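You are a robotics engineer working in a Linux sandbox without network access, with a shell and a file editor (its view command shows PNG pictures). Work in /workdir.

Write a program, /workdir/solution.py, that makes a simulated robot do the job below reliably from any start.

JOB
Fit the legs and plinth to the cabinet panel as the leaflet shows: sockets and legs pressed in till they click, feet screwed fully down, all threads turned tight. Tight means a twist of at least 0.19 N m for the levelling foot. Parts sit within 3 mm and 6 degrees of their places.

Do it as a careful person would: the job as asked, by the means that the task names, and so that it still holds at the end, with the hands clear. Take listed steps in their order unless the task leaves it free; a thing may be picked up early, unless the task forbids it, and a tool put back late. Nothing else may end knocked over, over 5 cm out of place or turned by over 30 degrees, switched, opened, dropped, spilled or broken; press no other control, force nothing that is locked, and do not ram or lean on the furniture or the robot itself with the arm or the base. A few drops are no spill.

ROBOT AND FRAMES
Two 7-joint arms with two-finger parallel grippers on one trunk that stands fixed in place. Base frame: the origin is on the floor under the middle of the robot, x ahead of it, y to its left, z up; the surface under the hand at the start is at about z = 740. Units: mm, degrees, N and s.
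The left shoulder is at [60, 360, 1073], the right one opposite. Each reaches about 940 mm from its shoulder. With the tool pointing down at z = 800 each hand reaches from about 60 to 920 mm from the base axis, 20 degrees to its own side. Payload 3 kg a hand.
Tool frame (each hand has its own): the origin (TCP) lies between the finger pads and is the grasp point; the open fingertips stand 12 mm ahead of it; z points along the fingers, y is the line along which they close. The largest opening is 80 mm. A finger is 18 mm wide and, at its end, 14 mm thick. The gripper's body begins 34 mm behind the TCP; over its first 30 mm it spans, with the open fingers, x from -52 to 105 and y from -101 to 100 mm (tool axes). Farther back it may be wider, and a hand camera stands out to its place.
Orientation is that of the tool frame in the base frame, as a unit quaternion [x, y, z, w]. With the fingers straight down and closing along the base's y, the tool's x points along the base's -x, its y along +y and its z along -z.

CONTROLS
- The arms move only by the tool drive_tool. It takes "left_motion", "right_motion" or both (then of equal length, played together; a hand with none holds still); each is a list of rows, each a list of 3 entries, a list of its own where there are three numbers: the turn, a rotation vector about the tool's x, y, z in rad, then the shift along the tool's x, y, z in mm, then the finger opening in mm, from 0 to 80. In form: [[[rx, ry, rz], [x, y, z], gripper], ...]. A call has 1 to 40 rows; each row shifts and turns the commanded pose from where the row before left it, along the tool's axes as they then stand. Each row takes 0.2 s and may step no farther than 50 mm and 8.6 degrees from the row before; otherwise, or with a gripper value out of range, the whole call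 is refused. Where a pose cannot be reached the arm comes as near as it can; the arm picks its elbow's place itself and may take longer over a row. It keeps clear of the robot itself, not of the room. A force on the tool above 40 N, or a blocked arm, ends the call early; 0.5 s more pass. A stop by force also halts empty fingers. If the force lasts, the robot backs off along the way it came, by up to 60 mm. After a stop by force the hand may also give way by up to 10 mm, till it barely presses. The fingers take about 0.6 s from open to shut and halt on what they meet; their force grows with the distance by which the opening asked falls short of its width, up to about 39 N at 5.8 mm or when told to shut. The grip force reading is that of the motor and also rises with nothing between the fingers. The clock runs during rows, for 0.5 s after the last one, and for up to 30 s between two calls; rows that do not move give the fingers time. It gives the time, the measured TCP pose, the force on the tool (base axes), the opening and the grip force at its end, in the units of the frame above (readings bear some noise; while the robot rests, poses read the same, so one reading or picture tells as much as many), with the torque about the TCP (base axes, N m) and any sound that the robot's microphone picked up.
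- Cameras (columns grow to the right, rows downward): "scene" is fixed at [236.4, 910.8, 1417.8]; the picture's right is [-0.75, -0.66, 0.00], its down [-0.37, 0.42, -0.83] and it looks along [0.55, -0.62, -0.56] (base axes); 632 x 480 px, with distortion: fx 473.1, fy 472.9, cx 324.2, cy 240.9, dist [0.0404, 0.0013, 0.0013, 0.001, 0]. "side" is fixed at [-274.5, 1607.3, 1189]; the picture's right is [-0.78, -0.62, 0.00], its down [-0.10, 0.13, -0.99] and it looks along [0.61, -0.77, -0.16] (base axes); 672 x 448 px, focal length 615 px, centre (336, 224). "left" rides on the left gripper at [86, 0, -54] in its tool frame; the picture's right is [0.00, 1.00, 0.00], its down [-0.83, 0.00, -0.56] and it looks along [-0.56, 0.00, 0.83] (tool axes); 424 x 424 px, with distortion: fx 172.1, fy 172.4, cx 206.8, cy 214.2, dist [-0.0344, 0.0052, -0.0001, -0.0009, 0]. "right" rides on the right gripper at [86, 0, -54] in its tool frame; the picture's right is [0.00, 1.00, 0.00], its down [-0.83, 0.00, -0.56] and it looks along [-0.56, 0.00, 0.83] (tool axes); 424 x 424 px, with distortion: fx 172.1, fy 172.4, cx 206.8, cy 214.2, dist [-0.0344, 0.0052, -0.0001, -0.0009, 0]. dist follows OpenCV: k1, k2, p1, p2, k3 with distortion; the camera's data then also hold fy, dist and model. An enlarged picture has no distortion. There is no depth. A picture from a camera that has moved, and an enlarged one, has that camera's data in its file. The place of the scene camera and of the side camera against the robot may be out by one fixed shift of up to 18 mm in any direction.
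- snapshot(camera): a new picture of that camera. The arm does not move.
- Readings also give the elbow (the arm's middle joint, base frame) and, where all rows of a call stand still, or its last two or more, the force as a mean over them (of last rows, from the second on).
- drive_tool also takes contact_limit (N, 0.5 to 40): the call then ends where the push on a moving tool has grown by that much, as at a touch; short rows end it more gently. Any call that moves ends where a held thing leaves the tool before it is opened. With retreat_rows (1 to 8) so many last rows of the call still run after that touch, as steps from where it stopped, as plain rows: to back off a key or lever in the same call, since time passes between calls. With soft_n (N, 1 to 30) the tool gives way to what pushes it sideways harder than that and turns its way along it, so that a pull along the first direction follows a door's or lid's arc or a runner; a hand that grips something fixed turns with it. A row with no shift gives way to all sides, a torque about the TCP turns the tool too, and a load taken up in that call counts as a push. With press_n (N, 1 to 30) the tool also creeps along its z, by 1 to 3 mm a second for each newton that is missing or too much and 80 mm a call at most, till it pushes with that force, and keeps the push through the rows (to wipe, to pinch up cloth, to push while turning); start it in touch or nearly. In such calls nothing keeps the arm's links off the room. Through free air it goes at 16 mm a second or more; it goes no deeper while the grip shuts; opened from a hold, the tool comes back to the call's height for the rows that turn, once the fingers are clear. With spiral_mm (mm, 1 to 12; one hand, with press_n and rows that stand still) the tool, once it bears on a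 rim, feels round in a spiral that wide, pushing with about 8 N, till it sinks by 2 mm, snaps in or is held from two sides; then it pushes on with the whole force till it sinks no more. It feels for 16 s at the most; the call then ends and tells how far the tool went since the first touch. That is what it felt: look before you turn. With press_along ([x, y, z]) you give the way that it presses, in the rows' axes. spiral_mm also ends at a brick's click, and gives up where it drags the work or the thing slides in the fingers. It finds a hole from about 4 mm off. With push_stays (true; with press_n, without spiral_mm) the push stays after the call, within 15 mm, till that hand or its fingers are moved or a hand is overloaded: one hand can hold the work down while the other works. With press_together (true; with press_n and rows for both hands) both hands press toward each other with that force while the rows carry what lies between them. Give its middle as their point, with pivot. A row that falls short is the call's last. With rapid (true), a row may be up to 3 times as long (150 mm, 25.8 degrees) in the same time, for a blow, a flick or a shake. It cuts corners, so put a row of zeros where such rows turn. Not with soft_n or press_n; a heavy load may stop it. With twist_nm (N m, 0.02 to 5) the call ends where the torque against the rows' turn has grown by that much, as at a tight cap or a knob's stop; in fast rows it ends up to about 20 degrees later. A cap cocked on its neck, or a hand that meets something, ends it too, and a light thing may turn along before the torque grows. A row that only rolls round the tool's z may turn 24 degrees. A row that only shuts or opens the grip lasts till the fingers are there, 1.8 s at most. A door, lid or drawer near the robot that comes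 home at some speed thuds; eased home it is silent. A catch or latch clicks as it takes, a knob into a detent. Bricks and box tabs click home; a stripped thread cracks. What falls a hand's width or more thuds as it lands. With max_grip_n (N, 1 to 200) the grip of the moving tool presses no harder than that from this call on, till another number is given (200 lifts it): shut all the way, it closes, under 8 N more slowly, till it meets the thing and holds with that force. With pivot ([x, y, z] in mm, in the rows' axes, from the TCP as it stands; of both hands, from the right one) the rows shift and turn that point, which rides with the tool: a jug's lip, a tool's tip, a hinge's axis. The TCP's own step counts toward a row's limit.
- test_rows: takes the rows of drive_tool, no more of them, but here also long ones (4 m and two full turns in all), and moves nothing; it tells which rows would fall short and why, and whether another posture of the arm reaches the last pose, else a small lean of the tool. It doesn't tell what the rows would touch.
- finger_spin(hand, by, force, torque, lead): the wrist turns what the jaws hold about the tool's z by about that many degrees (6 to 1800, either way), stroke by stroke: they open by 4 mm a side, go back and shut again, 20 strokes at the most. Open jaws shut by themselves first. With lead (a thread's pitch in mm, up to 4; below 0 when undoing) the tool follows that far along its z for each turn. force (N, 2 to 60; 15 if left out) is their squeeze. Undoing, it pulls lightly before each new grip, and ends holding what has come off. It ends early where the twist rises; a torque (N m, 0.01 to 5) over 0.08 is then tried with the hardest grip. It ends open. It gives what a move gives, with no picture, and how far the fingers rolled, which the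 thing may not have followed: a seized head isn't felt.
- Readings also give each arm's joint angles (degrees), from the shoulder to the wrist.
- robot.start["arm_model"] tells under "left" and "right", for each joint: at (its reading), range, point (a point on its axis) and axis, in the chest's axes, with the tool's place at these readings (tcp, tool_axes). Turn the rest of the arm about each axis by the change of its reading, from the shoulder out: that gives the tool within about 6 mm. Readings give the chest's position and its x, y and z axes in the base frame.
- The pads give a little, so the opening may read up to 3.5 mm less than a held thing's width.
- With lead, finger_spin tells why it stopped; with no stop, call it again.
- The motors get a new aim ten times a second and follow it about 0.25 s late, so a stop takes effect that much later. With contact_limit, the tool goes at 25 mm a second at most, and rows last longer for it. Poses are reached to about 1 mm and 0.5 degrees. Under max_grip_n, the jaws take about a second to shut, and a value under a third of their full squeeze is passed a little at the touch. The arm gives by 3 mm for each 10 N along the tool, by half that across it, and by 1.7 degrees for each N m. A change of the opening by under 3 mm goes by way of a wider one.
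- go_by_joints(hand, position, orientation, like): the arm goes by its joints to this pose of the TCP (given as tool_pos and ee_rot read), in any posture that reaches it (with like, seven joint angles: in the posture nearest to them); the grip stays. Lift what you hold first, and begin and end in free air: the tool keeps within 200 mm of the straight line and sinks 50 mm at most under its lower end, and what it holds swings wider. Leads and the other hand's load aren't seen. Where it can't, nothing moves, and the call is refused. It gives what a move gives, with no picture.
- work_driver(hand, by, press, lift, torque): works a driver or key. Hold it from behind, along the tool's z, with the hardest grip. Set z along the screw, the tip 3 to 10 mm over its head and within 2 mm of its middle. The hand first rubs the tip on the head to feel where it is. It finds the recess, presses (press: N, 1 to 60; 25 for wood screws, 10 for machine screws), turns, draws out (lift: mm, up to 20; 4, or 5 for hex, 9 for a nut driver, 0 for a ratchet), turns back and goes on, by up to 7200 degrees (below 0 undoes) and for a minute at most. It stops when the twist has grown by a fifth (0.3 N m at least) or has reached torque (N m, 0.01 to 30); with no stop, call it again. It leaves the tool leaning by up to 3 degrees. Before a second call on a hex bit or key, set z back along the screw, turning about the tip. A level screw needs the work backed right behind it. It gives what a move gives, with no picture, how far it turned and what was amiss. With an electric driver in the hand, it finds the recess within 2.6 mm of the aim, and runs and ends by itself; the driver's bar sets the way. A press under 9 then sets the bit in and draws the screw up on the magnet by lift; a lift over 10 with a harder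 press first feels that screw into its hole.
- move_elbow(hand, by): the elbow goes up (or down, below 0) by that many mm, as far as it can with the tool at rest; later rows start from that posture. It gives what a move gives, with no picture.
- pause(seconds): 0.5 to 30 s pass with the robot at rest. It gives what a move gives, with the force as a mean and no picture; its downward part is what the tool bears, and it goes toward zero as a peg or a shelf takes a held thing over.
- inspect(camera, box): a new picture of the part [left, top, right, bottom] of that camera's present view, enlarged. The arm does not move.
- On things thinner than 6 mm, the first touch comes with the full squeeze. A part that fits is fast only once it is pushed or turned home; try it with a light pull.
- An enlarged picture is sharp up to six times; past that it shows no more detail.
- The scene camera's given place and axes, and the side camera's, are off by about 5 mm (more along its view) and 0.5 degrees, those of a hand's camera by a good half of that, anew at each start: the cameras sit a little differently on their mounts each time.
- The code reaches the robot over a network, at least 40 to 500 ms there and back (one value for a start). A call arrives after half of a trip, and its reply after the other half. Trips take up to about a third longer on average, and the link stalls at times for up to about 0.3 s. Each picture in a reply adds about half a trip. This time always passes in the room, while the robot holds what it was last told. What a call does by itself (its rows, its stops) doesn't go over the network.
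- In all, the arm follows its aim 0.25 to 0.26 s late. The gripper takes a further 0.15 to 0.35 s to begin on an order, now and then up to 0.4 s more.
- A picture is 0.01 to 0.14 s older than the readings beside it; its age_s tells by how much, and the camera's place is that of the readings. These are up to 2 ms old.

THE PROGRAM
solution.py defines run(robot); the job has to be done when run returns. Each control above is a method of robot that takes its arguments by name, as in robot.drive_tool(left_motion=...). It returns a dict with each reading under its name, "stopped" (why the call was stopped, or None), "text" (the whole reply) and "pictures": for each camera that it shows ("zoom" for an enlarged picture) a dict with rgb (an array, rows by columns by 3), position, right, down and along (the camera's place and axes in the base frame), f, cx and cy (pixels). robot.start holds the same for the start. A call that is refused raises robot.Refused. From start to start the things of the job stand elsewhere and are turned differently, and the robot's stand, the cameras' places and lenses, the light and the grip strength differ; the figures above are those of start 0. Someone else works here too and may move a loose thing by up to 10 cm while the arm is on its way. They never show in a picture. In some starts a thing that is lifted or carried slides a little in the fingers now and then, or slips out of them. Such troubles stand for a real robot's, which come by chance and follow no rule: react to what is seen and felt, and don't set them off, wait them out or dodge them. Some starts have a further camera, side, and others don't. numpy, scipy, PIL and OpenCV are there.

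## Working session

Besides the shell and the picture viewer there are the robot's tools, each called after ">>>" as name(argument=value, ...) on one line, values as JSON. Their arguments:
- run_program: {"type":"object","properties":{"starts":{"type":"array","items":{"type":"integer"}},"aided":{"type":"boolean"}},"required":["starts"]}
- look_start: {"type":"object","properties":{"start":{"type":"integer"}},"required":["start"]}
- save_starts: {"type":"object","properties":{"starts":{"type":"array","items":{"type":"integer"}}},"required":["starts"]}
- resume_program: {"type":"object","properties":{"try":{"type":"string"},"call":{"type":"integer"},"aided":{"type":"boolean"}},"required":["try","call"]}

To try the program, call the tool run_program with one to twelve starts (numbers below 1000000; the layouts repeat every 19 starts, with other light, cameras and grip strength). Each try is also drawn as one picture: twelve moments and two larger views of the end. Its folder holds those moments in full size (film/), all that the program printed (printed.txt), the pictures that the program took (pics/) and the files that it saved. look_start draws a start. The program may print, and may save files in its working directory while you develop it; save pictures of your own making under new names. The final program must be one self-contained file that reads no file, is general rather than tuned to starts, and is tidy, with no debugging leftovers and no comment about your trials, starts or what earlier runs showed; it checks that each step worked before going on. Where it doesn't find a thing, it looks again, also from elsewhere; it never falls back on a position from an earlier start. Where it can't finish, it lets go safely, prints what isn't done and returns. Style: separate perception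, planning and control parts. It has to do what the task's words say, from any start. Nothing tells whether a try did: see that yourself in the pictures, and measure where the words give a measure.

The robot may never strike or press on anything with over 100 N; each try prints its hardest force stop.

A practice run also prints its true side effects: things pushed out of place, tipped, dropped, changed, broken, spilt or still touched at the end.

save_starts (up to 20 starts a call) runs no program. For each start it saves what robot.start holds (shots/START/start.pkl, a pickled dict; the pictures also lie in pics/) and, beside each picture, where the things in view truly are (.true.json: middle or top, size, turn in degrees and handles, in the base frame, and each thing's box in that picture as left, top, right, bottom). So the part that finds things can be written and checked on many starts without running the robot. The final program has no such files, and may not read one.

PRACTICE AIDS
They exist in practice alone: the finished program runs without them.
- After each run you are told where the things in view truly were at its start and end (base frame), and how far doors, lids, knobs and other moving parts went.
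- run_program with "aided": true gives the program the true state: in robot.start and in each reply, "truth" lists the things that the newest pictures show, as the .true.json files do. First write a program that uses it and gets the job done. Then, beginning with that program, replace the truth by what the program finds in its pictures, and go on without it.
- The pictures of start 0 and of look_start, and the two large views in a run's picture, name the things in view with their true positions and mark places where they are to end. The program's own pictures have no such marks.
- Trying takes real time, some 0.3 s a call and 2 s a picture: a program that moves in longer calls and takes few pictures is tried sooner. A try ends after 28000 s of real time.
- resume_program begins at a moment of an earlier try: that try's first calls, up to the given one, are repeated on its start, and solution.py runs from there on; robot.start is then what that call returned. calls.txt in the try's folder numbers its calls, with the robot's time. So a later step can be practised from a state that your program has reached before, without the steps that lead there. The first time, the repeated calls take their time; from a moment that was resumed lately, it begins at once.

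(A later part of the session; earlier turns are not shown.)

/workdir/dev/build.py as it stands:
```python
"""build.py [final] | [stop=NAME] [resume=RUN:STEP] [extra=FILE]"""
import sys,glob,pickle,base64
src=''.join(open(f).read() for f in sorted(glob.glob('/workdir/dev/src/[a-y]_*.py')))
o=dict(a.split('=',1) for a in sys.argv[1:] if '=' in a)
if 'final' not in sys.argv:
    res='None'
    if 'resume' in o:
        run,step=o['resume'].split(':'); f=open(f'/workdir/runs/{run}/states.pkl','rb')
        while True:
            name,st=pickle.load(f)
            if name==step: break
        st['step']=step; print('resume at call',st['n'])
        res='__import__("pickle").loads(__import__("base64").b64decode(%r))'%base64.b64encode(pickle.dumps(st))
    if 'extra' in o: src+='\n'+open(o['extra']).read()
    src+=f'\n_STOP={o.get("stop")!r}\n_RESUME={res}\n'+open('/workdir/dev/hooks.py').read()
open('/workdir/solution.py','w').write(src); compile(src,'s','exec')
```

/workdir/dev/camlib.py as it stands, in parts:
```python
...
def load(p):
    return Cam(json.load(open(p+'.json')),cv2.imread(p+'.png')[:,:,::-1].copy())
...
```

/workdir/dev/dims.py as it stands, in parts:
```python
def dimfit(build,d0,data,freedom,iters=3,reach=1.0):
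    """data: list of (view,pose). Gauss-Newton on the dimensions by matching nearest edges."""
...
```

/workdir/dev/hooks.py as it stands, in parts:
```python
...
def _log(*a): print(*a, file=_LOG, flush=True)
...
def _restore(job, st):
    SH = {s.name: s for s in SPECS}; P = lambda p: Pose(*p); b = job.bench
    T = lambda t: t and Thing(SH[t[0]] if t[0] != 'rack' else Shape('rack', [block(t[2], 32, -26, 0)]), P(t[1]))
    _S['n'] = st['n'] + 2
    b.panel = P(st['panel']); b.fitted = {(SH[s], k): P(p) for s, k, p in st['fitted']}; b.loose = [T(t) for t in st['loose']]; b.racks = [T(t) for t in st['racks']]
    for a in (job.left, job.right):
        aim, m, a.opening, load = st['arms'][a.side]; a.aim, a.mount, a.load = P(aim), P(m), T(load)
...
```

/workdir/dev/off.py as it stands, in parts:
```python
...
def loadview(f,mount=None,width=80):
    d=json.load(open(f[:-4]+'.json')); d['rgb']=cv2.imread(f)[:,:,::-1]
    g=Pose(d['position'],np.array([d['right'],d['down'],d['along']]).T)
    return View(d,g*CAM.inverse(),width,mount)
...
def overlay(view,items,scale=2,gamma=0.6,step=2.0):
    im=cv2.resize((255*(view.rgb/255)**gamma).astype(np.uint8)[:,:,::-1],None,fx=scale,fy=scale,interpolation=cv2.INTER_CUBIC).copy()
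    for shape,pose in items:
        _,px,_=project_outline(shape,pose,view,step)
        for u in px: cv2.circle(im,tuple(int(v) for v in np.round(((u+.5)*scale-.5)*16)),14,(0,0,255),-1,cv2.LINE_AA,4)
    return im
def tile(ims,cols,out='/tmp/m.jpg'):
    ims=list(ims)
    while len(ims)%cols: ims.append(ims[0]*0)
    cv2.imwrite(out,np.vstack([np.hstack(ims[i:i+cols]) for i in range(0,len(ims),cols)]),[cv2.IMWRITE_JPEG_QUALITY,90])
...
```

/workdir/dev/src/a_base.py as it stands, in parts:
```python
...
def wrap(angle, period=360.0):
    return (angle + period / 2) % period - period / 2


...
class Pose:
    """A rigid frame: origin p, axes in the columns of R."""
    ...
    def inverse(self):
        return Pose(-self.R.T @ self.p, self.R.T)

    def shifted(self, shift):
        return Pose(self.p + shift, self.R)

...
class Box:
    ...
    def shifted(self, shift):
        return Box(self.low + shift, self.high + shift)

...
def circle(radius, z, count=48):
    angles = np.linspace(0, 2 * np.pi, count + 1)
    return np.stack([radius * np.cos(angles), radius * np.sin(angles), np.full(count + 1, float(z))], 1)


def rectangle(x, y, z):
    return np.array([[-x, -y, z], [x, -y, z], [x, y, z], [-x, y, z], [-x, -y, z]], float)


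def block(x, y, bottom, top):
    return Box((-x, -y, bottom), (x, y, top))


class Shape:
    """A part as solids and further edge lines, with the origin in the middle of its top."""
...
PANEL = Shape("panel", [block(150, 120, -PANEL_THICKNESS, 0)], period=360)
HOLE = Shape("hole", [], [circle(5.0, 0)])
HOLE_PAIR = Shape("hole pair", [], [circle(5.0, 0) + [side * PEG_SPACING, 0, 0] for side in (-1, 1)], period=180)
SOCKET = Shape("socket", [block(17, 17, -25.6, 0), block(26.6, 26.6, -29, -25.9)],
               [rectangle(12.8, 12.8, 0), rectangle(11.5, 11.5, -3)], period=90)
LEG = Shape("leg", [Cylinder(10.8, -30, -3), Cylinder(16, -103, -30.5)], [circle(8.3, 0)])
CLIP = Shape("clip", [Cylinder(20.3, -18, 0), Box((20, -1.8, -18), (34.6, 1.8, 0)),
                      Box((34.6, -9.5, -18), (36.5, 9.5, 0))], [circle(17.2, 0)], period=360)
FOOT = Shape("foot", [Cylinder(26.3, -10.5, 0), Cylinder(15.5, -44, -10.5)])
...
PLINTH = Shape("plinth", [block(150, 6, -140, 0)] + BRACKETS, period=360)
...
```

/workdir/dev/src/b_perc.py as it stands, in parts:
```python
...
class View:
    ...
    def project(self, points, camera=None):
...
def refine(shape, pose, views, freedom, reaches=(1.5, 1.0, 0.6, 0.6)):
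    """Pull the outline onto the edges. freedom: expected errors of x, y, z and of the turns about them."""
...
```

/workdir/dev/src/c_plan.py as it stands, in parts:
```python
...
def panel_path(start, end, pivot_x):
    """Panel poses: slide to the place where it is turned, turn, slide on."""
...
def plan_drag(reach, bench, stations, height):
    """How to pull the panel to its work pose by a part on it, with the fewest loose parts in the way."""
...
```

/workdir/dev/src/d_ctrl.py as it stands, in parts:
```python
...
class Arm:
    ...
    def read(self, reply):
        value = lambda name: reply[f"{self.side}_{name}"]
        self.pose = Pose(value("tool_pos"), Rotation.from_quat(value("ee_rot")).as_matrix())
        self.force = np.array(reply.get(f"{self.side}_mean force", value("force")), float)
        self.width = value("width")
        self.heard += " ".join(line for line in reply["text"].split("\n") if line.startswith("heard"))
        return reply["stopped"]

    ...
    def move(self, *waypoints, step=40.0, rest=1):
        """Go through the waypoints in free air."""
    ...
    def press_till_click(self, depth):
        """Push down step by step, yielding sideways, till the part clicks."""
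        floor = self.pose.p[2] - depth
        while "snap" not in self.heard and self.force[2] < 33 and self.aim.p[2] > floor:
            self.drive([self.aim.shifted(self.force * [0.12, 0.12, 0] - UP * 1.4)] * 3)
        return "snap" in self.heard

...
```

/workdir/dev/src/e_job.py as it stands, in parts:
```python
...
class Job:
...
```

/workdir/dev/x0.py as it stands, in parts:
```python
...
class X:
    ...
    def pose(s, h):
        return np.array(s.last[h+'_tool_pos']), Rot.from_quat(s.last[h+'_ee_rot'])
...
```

View /tmp/m.jpg

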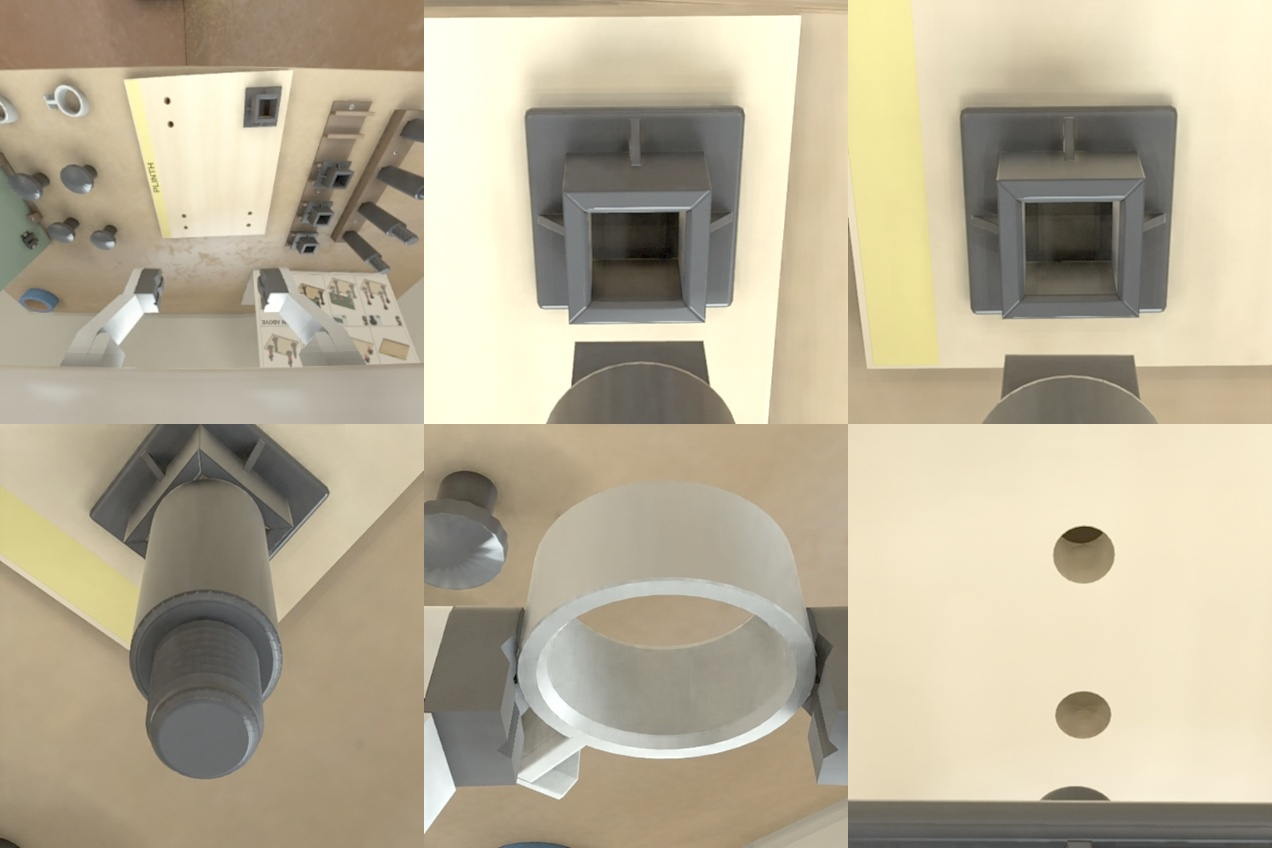

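```bash
cd /workdir && cat > dev/x1.py <<'E'
def run(robot):
    job=Job(robot); _S['job']=job; _restore(job,_RESUME); arm=job.left; b=job.bench
    arm.aim=arm.pose.shifted([-0.7,0.7,0]); arm.opening=0
    def rep():
        r=robot.snapshot(camera='left')
        _log('  truth',[(t['name'][:10],t['centre'],t['yaw'],t['tilt']) for t in r['truth'] if 'panel' in t['name'] or ('socket' in t['name'] and t['centre'][1]<380)], r['left_moment'])
    rep()
    drag=plan_drag(arm.reach,b,range(4),29); handle=b.panel.inverse()*arm.aim
    path=[p*handle for p in panel_path(b.panel,drag.path[-1],drag.pivot_x)]
    for i in range(0,len(path),6):
        arm.move(*path[i:i+6],rest=0); rep()
    arm.heard=''
    arm.press_till_click(14); rep()
E
python dev/build.py resume=012_start0:"the first socket" extra=dev/x1.py
```

```text
resume at call 30
```

>>> resume_program(try="runs/012_start0", call=63, aided=true)

```text
start 0: the program ran to its end; ended at 142 s after 3 calls; force stops 0; side effects: unit socket0 is still touched; picture: runs/014_start0/film.png
truly, at the start (base frame, mm): cabinet bottom panel middle [765.0, 187.0, 749.0], turned -80.0 degrees; plinth clip middle [579.0, -23.0, 749.0], turned -91.0 degrees; plinth clip middle [586.0, -149.0, 749.0], turned -93.0 degrees; cabinet plinth middle [732.0, -207.0, 816.0], turned -90.0 degrees; leg socket middle [611.0, 430.0, 767.0], turned -90.0 degrees; leg tube middle [613.0, 530.0, 806.0], turned -90.0 degrees; levelling foot middle [697.0, -37.0, 762.0], turned -77.0 degrees; leg socket middle [695.0, 430.0, 767.0], turned -90.0 degrees; leg tube middle [689.0, 530.0, 806.0], turned -90.0 degrees; levelling foot middle [711.0, -141.0, 762.0], turned -85.0 degrees; leg socket middle [779.0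, 430.0, 767.0], turned -90.0 degrees; leg tube middle [765.0, 530.0, 806.0], turned -90.0 degrees; levelling foot middle [842.0, -39.0, 762.0], turned -101.0 degrees; leg socket middle [863.0, 430.0, 767.0], turned -90.0 degrees; leg tube middle [841.0, 530.0, 806.0], turned -90.0 degrees; levelling foot middle [821.0, -125.0, 762.0], turned -77.0 degrees
truly, at the end (base frame, mm): cabinet bottom panel middle [764.0, 187.0, 749.0], turned -80.0 degrees; plinth clip middle [579.0, -23.0, 749.0], turned -91.0 degrees; plinth clip middle [586.0, -149.0, 749.0], turned -93.0 degrees; cabinet plinth middle [732.0, -207.0, 816.0], turned -90.0 degrees; leg socket middle [703.0, 70.0, 772.0], turned 100.0 degrees; leg tube middle [613.0, 530.0, 806.0], turned -90.0 degrees; levelling foot middle [697.0, -37.0, 762.0], turned -77.0 degrees; leg socket middle [695.0, 430.0, 767.0], turned -90.0 degrees; leg tube middle [689.0, 530.0, 806.0], turned -90.0 degrees; levelling foot middle [711.0, -141.0, 762.0], turned -85.0 degrees; leg socket middle [779.0, 430.0, 767.0], turned -90.0 degrees; leg tube middle [765.0, 530.0, 806.0], turned -90.0 degrees; levelling foot middle [842.0, -39.0, 762.0], turned -101.0 degrees; leg socket middle [863.0, 430.0, 767.0], turned -90.0 degrees; leg tube middle [841.0, 530.0, 806.0], turned -90.0 degrees; levelling foot middle [821.0, -125.0, 762.0], turned -77.0 degrees
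^^^^^^^^^^^^
  File "solution.py", line 1404, in run
    rep()
    ~~~^^
  File "solution.py", line 1403, in rep
    _log('  truth',[(t['name'][:10],t['centre'],t['yaw'],t['tilt']) for t in r['truth'] if 'panel' in t['name'] or ('socket' in t['name'] and t['centre'][1]<380)], r['left_moment'])
                                                                                                                                                                    ~^^^^^^^^^^^^^^^
KeyError: 'left_moment'
```

```bash
cd /workdir && cut -c1-220 runs/014_start0/log.txt
```

```text
Traceback (most recent call last):
  File "solution.py", line 1498, in run
    try: _run(_Robot(robot))
         ~~~~^^^^^^^^^^^^^^^
  File "solution.py", line 1404, in run
    rep()
    ~~~^^
  File "solution.py", line 1403, in rep
    _log('  truth',[(t['name'][:10],t['centre'],t['yaw'],t['tilt']) for t in r['truth'] if 'panel' in t['name'] or ('socket' in t['name'] and t['centre'][1]<380)], r['left_moment'])
                                                                                                                                                                    ~^^^^^^^^^^^^^^^
KeyError: 'left_moment'

END call 33 clock 0 cpu 1
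```

```bash
cd /workdir && cat > dev/showfits.py <<'E'
"""showfits.py RUN n1 n2 ... : overlay logged fits on their pictures"""
exec(open('/workdir/dev/off.py').read())
import pickle
def fits(run):
    f=open(f'{run}/fits.pkl','rb'); L=[]
    while True:
        try: L.append(pickle.load(f))
        except EOFError: return L
SH={s.name:s for s in (SOCKET,LEG,CLIP,FOOT,PLINTH,PANEL,HOLE_PAIR,HOLE)}
def viewof(run,fit):
    best=None
    for f in glob.glob(f'{run}/pics/*.json'):
        if 'true' in f or 'scene' in f or 'side' in f: continue
        d=json.load(open(f)); dist=np.linalg.norm(np.array(d['position'])-fit['cam'][0])
        if dist<12:
            v=loadview(f[:-5]+'.png',width=fit['width']); v.camera=Pose(*fit['cam'])
            off=np.linalg.norm(v.project(fit['guess'][0])-212)
            c=(round(dist/3),off)
            if best is None or c<best[0]: best=c,v,f
    return best[1]
if __name__=='__main__':
    run=glob.glob(f'/workdir/runs/{sys.argv[1]}*')[0]; ns=[int(a) for a in sys.argv[2:]]
    ims=[overlay(viewof(run,f),[(SH[f['shape']],Pose(*f['pose']))],scale=1,step=1.5) for f in fits(run) if f['n'] in ns]
    tile(ims,min(3,len(ims)))
E
python dev/showfits.py 013 80 81 115 116 146 147
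```

```text
(no output)
```

View /tmp/m.jpg

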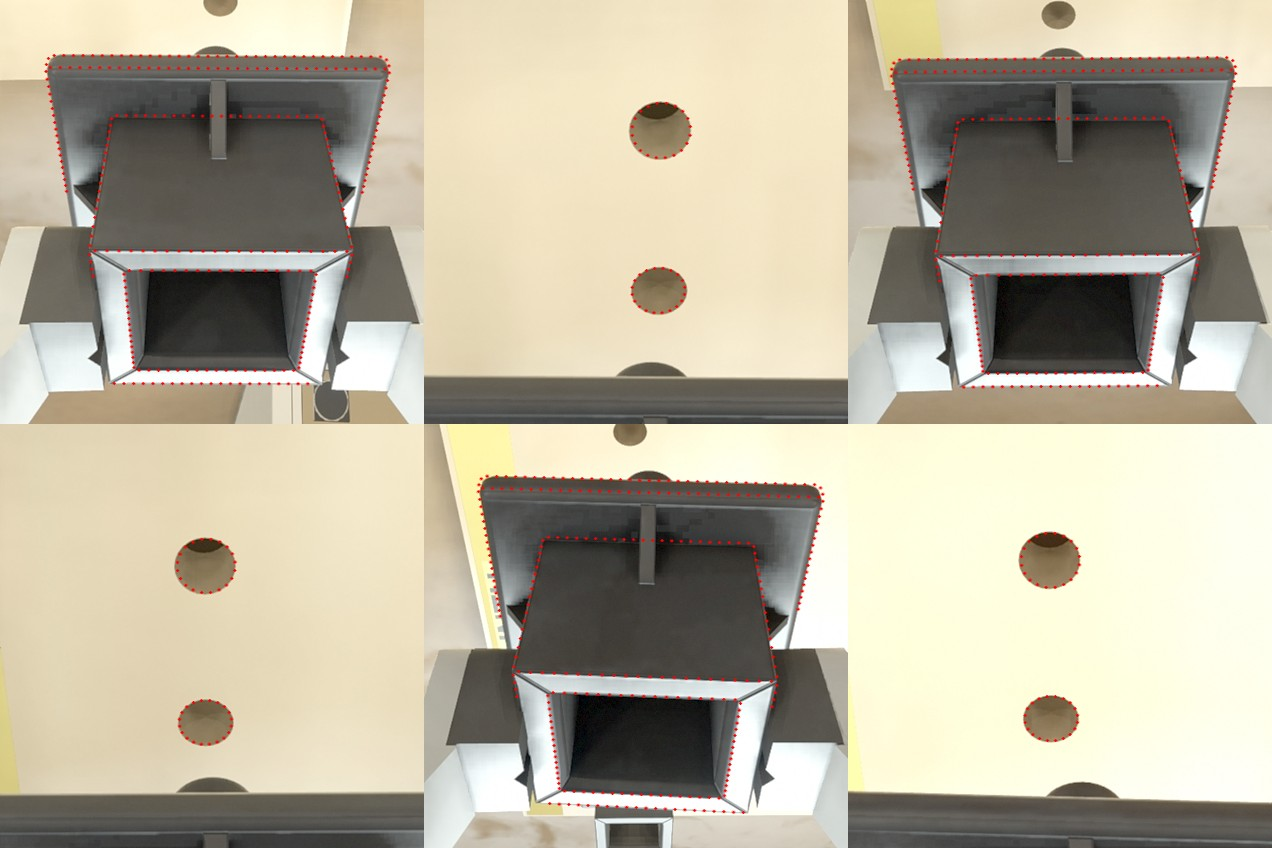

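```bash
cd /workdir && cat dev/dims.py; cat > /tmp/t.py <<'E'
__name__='x'
exec(open('/workdir/dev/showfits.py').read())
run='runs/013_start0'; F=fits(run)
H=[(viewof(run,f),Pose(*f['pose'])) for f in F if f['shape']=='hole pair']
for r in (4.8,4.9,5.0,5.1,5.2,5.3):
  for sp in (15.9,16,16.1):
    S=Shape("hole pair", [], [circle(r, 0) + [side * sp, 0, 0] for side in (-1, 1)], period=180)
    o=[refine(S,p,[v],(3,3,0,0,0,3)) for v,p in H]
    print(r,sp,np.round([q for _,q in o],2),[(a.p-p.p)[:2].round(2).tolist() for (a,_),(v,p) in zip(o,H)], [round(wrap(a.yaw-p.yaw),1) for (a,_),(v,p) in zip(o,H)])
E
python /tmp/t.py
```

```text
def dimfit(build,d0,data,freedom,iters=3,reach=1.0):
    """data: list of (view,pose). Gauss-Newton on the dimensions by matching nearest edges."""
    d=dict(d0); keys=list(d)
    for it in range(iters):
        sh=build(**d); data=[(v,refine(sh,p,[v],freedom,(1.0,0.6))[0]) for v,p in data]
        def score(dd):
            s=build(**dd); t=0;n=0
            for v,p in data:
                _,px,nr=project_outline(s,p,v,1.0); size=v.pixel_size(p.p)
                g=sample(v.grain(max(0.8,(0.3 if it==0 else 0.18)/size)),px[None])[0]
                t+=(g[:,0]*(nr[:,0]**2-nr[:,1]**2)+g[:,1]*2*nr[:,0]*nr[:,1]).sum(); n+=len(px)
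            return t/n
        for k in keys:
            offs=np.linspace(-1,1,9)*(reach if it==0 else reach/2)
            sc=[score({**d,k:d[k]+o}) for o in offs]; d[k]=round(d[k]+offs[int(np.argmax(sc))],2)
        print(it,{k:float(v) for k,v in d.items()},round(max(sc),3))
    return d,data
4.8 15.9 [0.39 0.4  0.41] [[-0.18, 0.04], [-0.21, 0.25], [-0.06, 0.32]] [-0.9, -0.0, 0.1]
4.8 16 [0.38 0.39 0.4 ] [[-0.18, -0.02], [-0.33, 0.13], [-0.18, 0.3]] [-0.9, 0.0, 0.1]
4.8 16.1 [0.39 0.39 0.4 ] [[-0.17, -0.07], [-0.19, -0.13], [-0.2, 0.28]] [-0.9, -0.9, 0.2]
4.9 15.9 [0.43 0.43 0.44] [[0.01, -0.0], [0.08, -0.06], [0.27, -0.24]] [-0.6, -0.8, -0.5]
4.9 16 [0.43 0.45 0.43] [[-0.05, -0.02], [-0.08, -0.04], [-0.19, -0.05]] [-0.6, -0.7, -0.6]
4.9 16.1 [0.43 0.44 0.43] [[-0.05, -0.05], [-0.06, -0.09], [-0.21, -0.17]] [-0.6, -0.7, -0.6]
5.0 15.9 [0.48 0.49 0.5 ] [[0.08, -0.02], [0.11, -0.06], [0.08, -0.13]] [0.1, -0.1, 0.1]
5.0 16 [0.5 0.5 0.5] [[-0.01, -0.01], [0.02, -0.04], [-0.0, -0.06]] [-0.0, -0.2, -0.2]
5.0 16.1 [0.5  0.5  0.51] [[-0.01, -0.05], [-0.01, -0.1], [-0.07, -0.15]] [-0.0, -0.1, -0.0]
5.1 15.9 [0.67 0.67 0.71] [[0.07, -0.04], [0.1, -0.08], [0.04, -0.13]] [0.6, 0.4, 0.2]
5.1 16 [0.68 0.69 0.75] [[0.07, -0.03], [0.1, -0.08], [0.05, -0.13]] [0.6, 0.4, 0.2]
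5.1 16.1 [0.68 0.69 0.75] [[0.07, -0.03], [0.09, -0.08], [0.04, -0.13]] [0.6, 0.4, 0.2]
5.2 15.9 [0.83 0.82 0.84] [[0.05, -0.04], [0.08, -0.08], [0.02, -0.14]] [0.7, 0.5, 0.2]
5.2 16 [0.94 0.94 0.96] [[0.07, -0.04], [0.1, -0.08], [0.04, -0.14]] [0.7, 0.5, 0.2]
5.2 16.1 [0.92 0.93 0.95] [[0.09, -0.03], [0.12, -0.08], [0.06, -0.13]] [0.7, 0.5, 0.2]
5.3 15.9 [0.82 0.8  0.78] [[0.06, -0.04], [0.09, -0.08], [0.04, -0.13]] [0.7, 0.5, 0.2]
5.3 16 [0.92 0.91 0.87] [[0.08, -0.04], [0.11, -0.08], [0.05, -0.13]] [0.7, 0.5, 0.2]
5.3 16.1 [0.9  0.9  0.86] [[0.09, -0.04], [0.12, -0.08], [0.06, -0.13]] [0.7, 0.5, 0.2]
```

```bash
cd /workdir && sed -i 's/circle(5.0, 0)/circle(5.25, 0)/g' dev/src/a_base.py && cat > /tmp/t.py <<'E'
__name__='x'
exec(open('/workdir/dev/showfits.py').read()); exec(open('/workdir/dev/dims.py').read())
run='runs/013_start0'; F=fits(run)
D=[(viewof(run,f),Pose(*f['pose']),f['n']) for f in F if f['shape']=='socket' and f['n']!=231]
def build(w,pl,pt,pb,i1,i2,d2):
    return Shape("socket", [block(w, w, pt+0.2, 0), block(pl, pl, pb, pt)],[rectangle(i1, i1, 0), rectangle(i2, i2, d2)], period=90)
d,data=dimfit(build,dict(w=17,pl=26.6,pt=-24.5,pb=-29,i1=12.8,i2=11.5,d2=-3),[(v,p) for v,p,n in D],(1,1,0.5,0.5,0.5,1),iters=4,reach=1.2)
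S=build(**d)
for (v,p),(_,p0,n) in zip(data,D): print(n,p.p,p.p-p0.p,round(p.tilt,2),round(refine(S,p,[v],(1,1,.5,.5,.5,1))[1],2))
tile([overlay(v,[(S,p)],scale=1,step=1.5,gamma=.45) for v,p in data[:3]+data[-3:]],3)
E
python /tmp/t.py
```

```text
0 {'w': 17.0, 'pl': 26.3, 'pt': -25.1, 'pb': -29.6, 'i1': 12.8, 'i2': 10.3, 'd2': -4.2} 0.636
1 {'w': 17.0, 'pl': 26.3, 'pt': -24.95, 'pb': -29.75, 'i1': 12.8, 'i2': 9.7, 'd2': -4.8} 0.614
2 {'w': 17.0, 'pl': 26.3, 'pt': -25.1, 'pb': -29.6, 'i1': 12.8, 'i2': 9.1, 'd2': -5.4} 0.614
3 {'w': 17.0, 'pl': 26.3, 'pt': -25.1, 'pb': -29.6, 'i1': 12.8, 'i2': 8.5, 'd2': -6.0} 0.611
73 [694.48 430.39 787.85] [ 0.05 -0.17  0.3 ] 0.74 0.72
80 [799.   287.17 868.8 ] [ 0.05 -0.02 -0.01] 0.19 0.71
108 [778.44 430.43 787.49] [ 0.01  0.22 -0.06] 0.84 0.71
115 [800.82 148.87 868.12] [ 0.01 -0.   -0.01] 0.49 0.72
139 [862.3  430.09 788.05] [-0.07 -0.21  0.5 ] 0.75 0.68
146 [591.08 139.98 868.97] [ 0.24 -0.01 -0.08] 2.69 0.72
174 [799.45 148.71 789.46] [-0.76 -0.07  1.91] 0.63 0.56
193 [792.9  290.44 789.43] [-0.72 -0.07  1.88] 0.37 0.56
212 [591.01 138.39 787.86] [-0.06 -0.    0.32] 0.77 0.63
```

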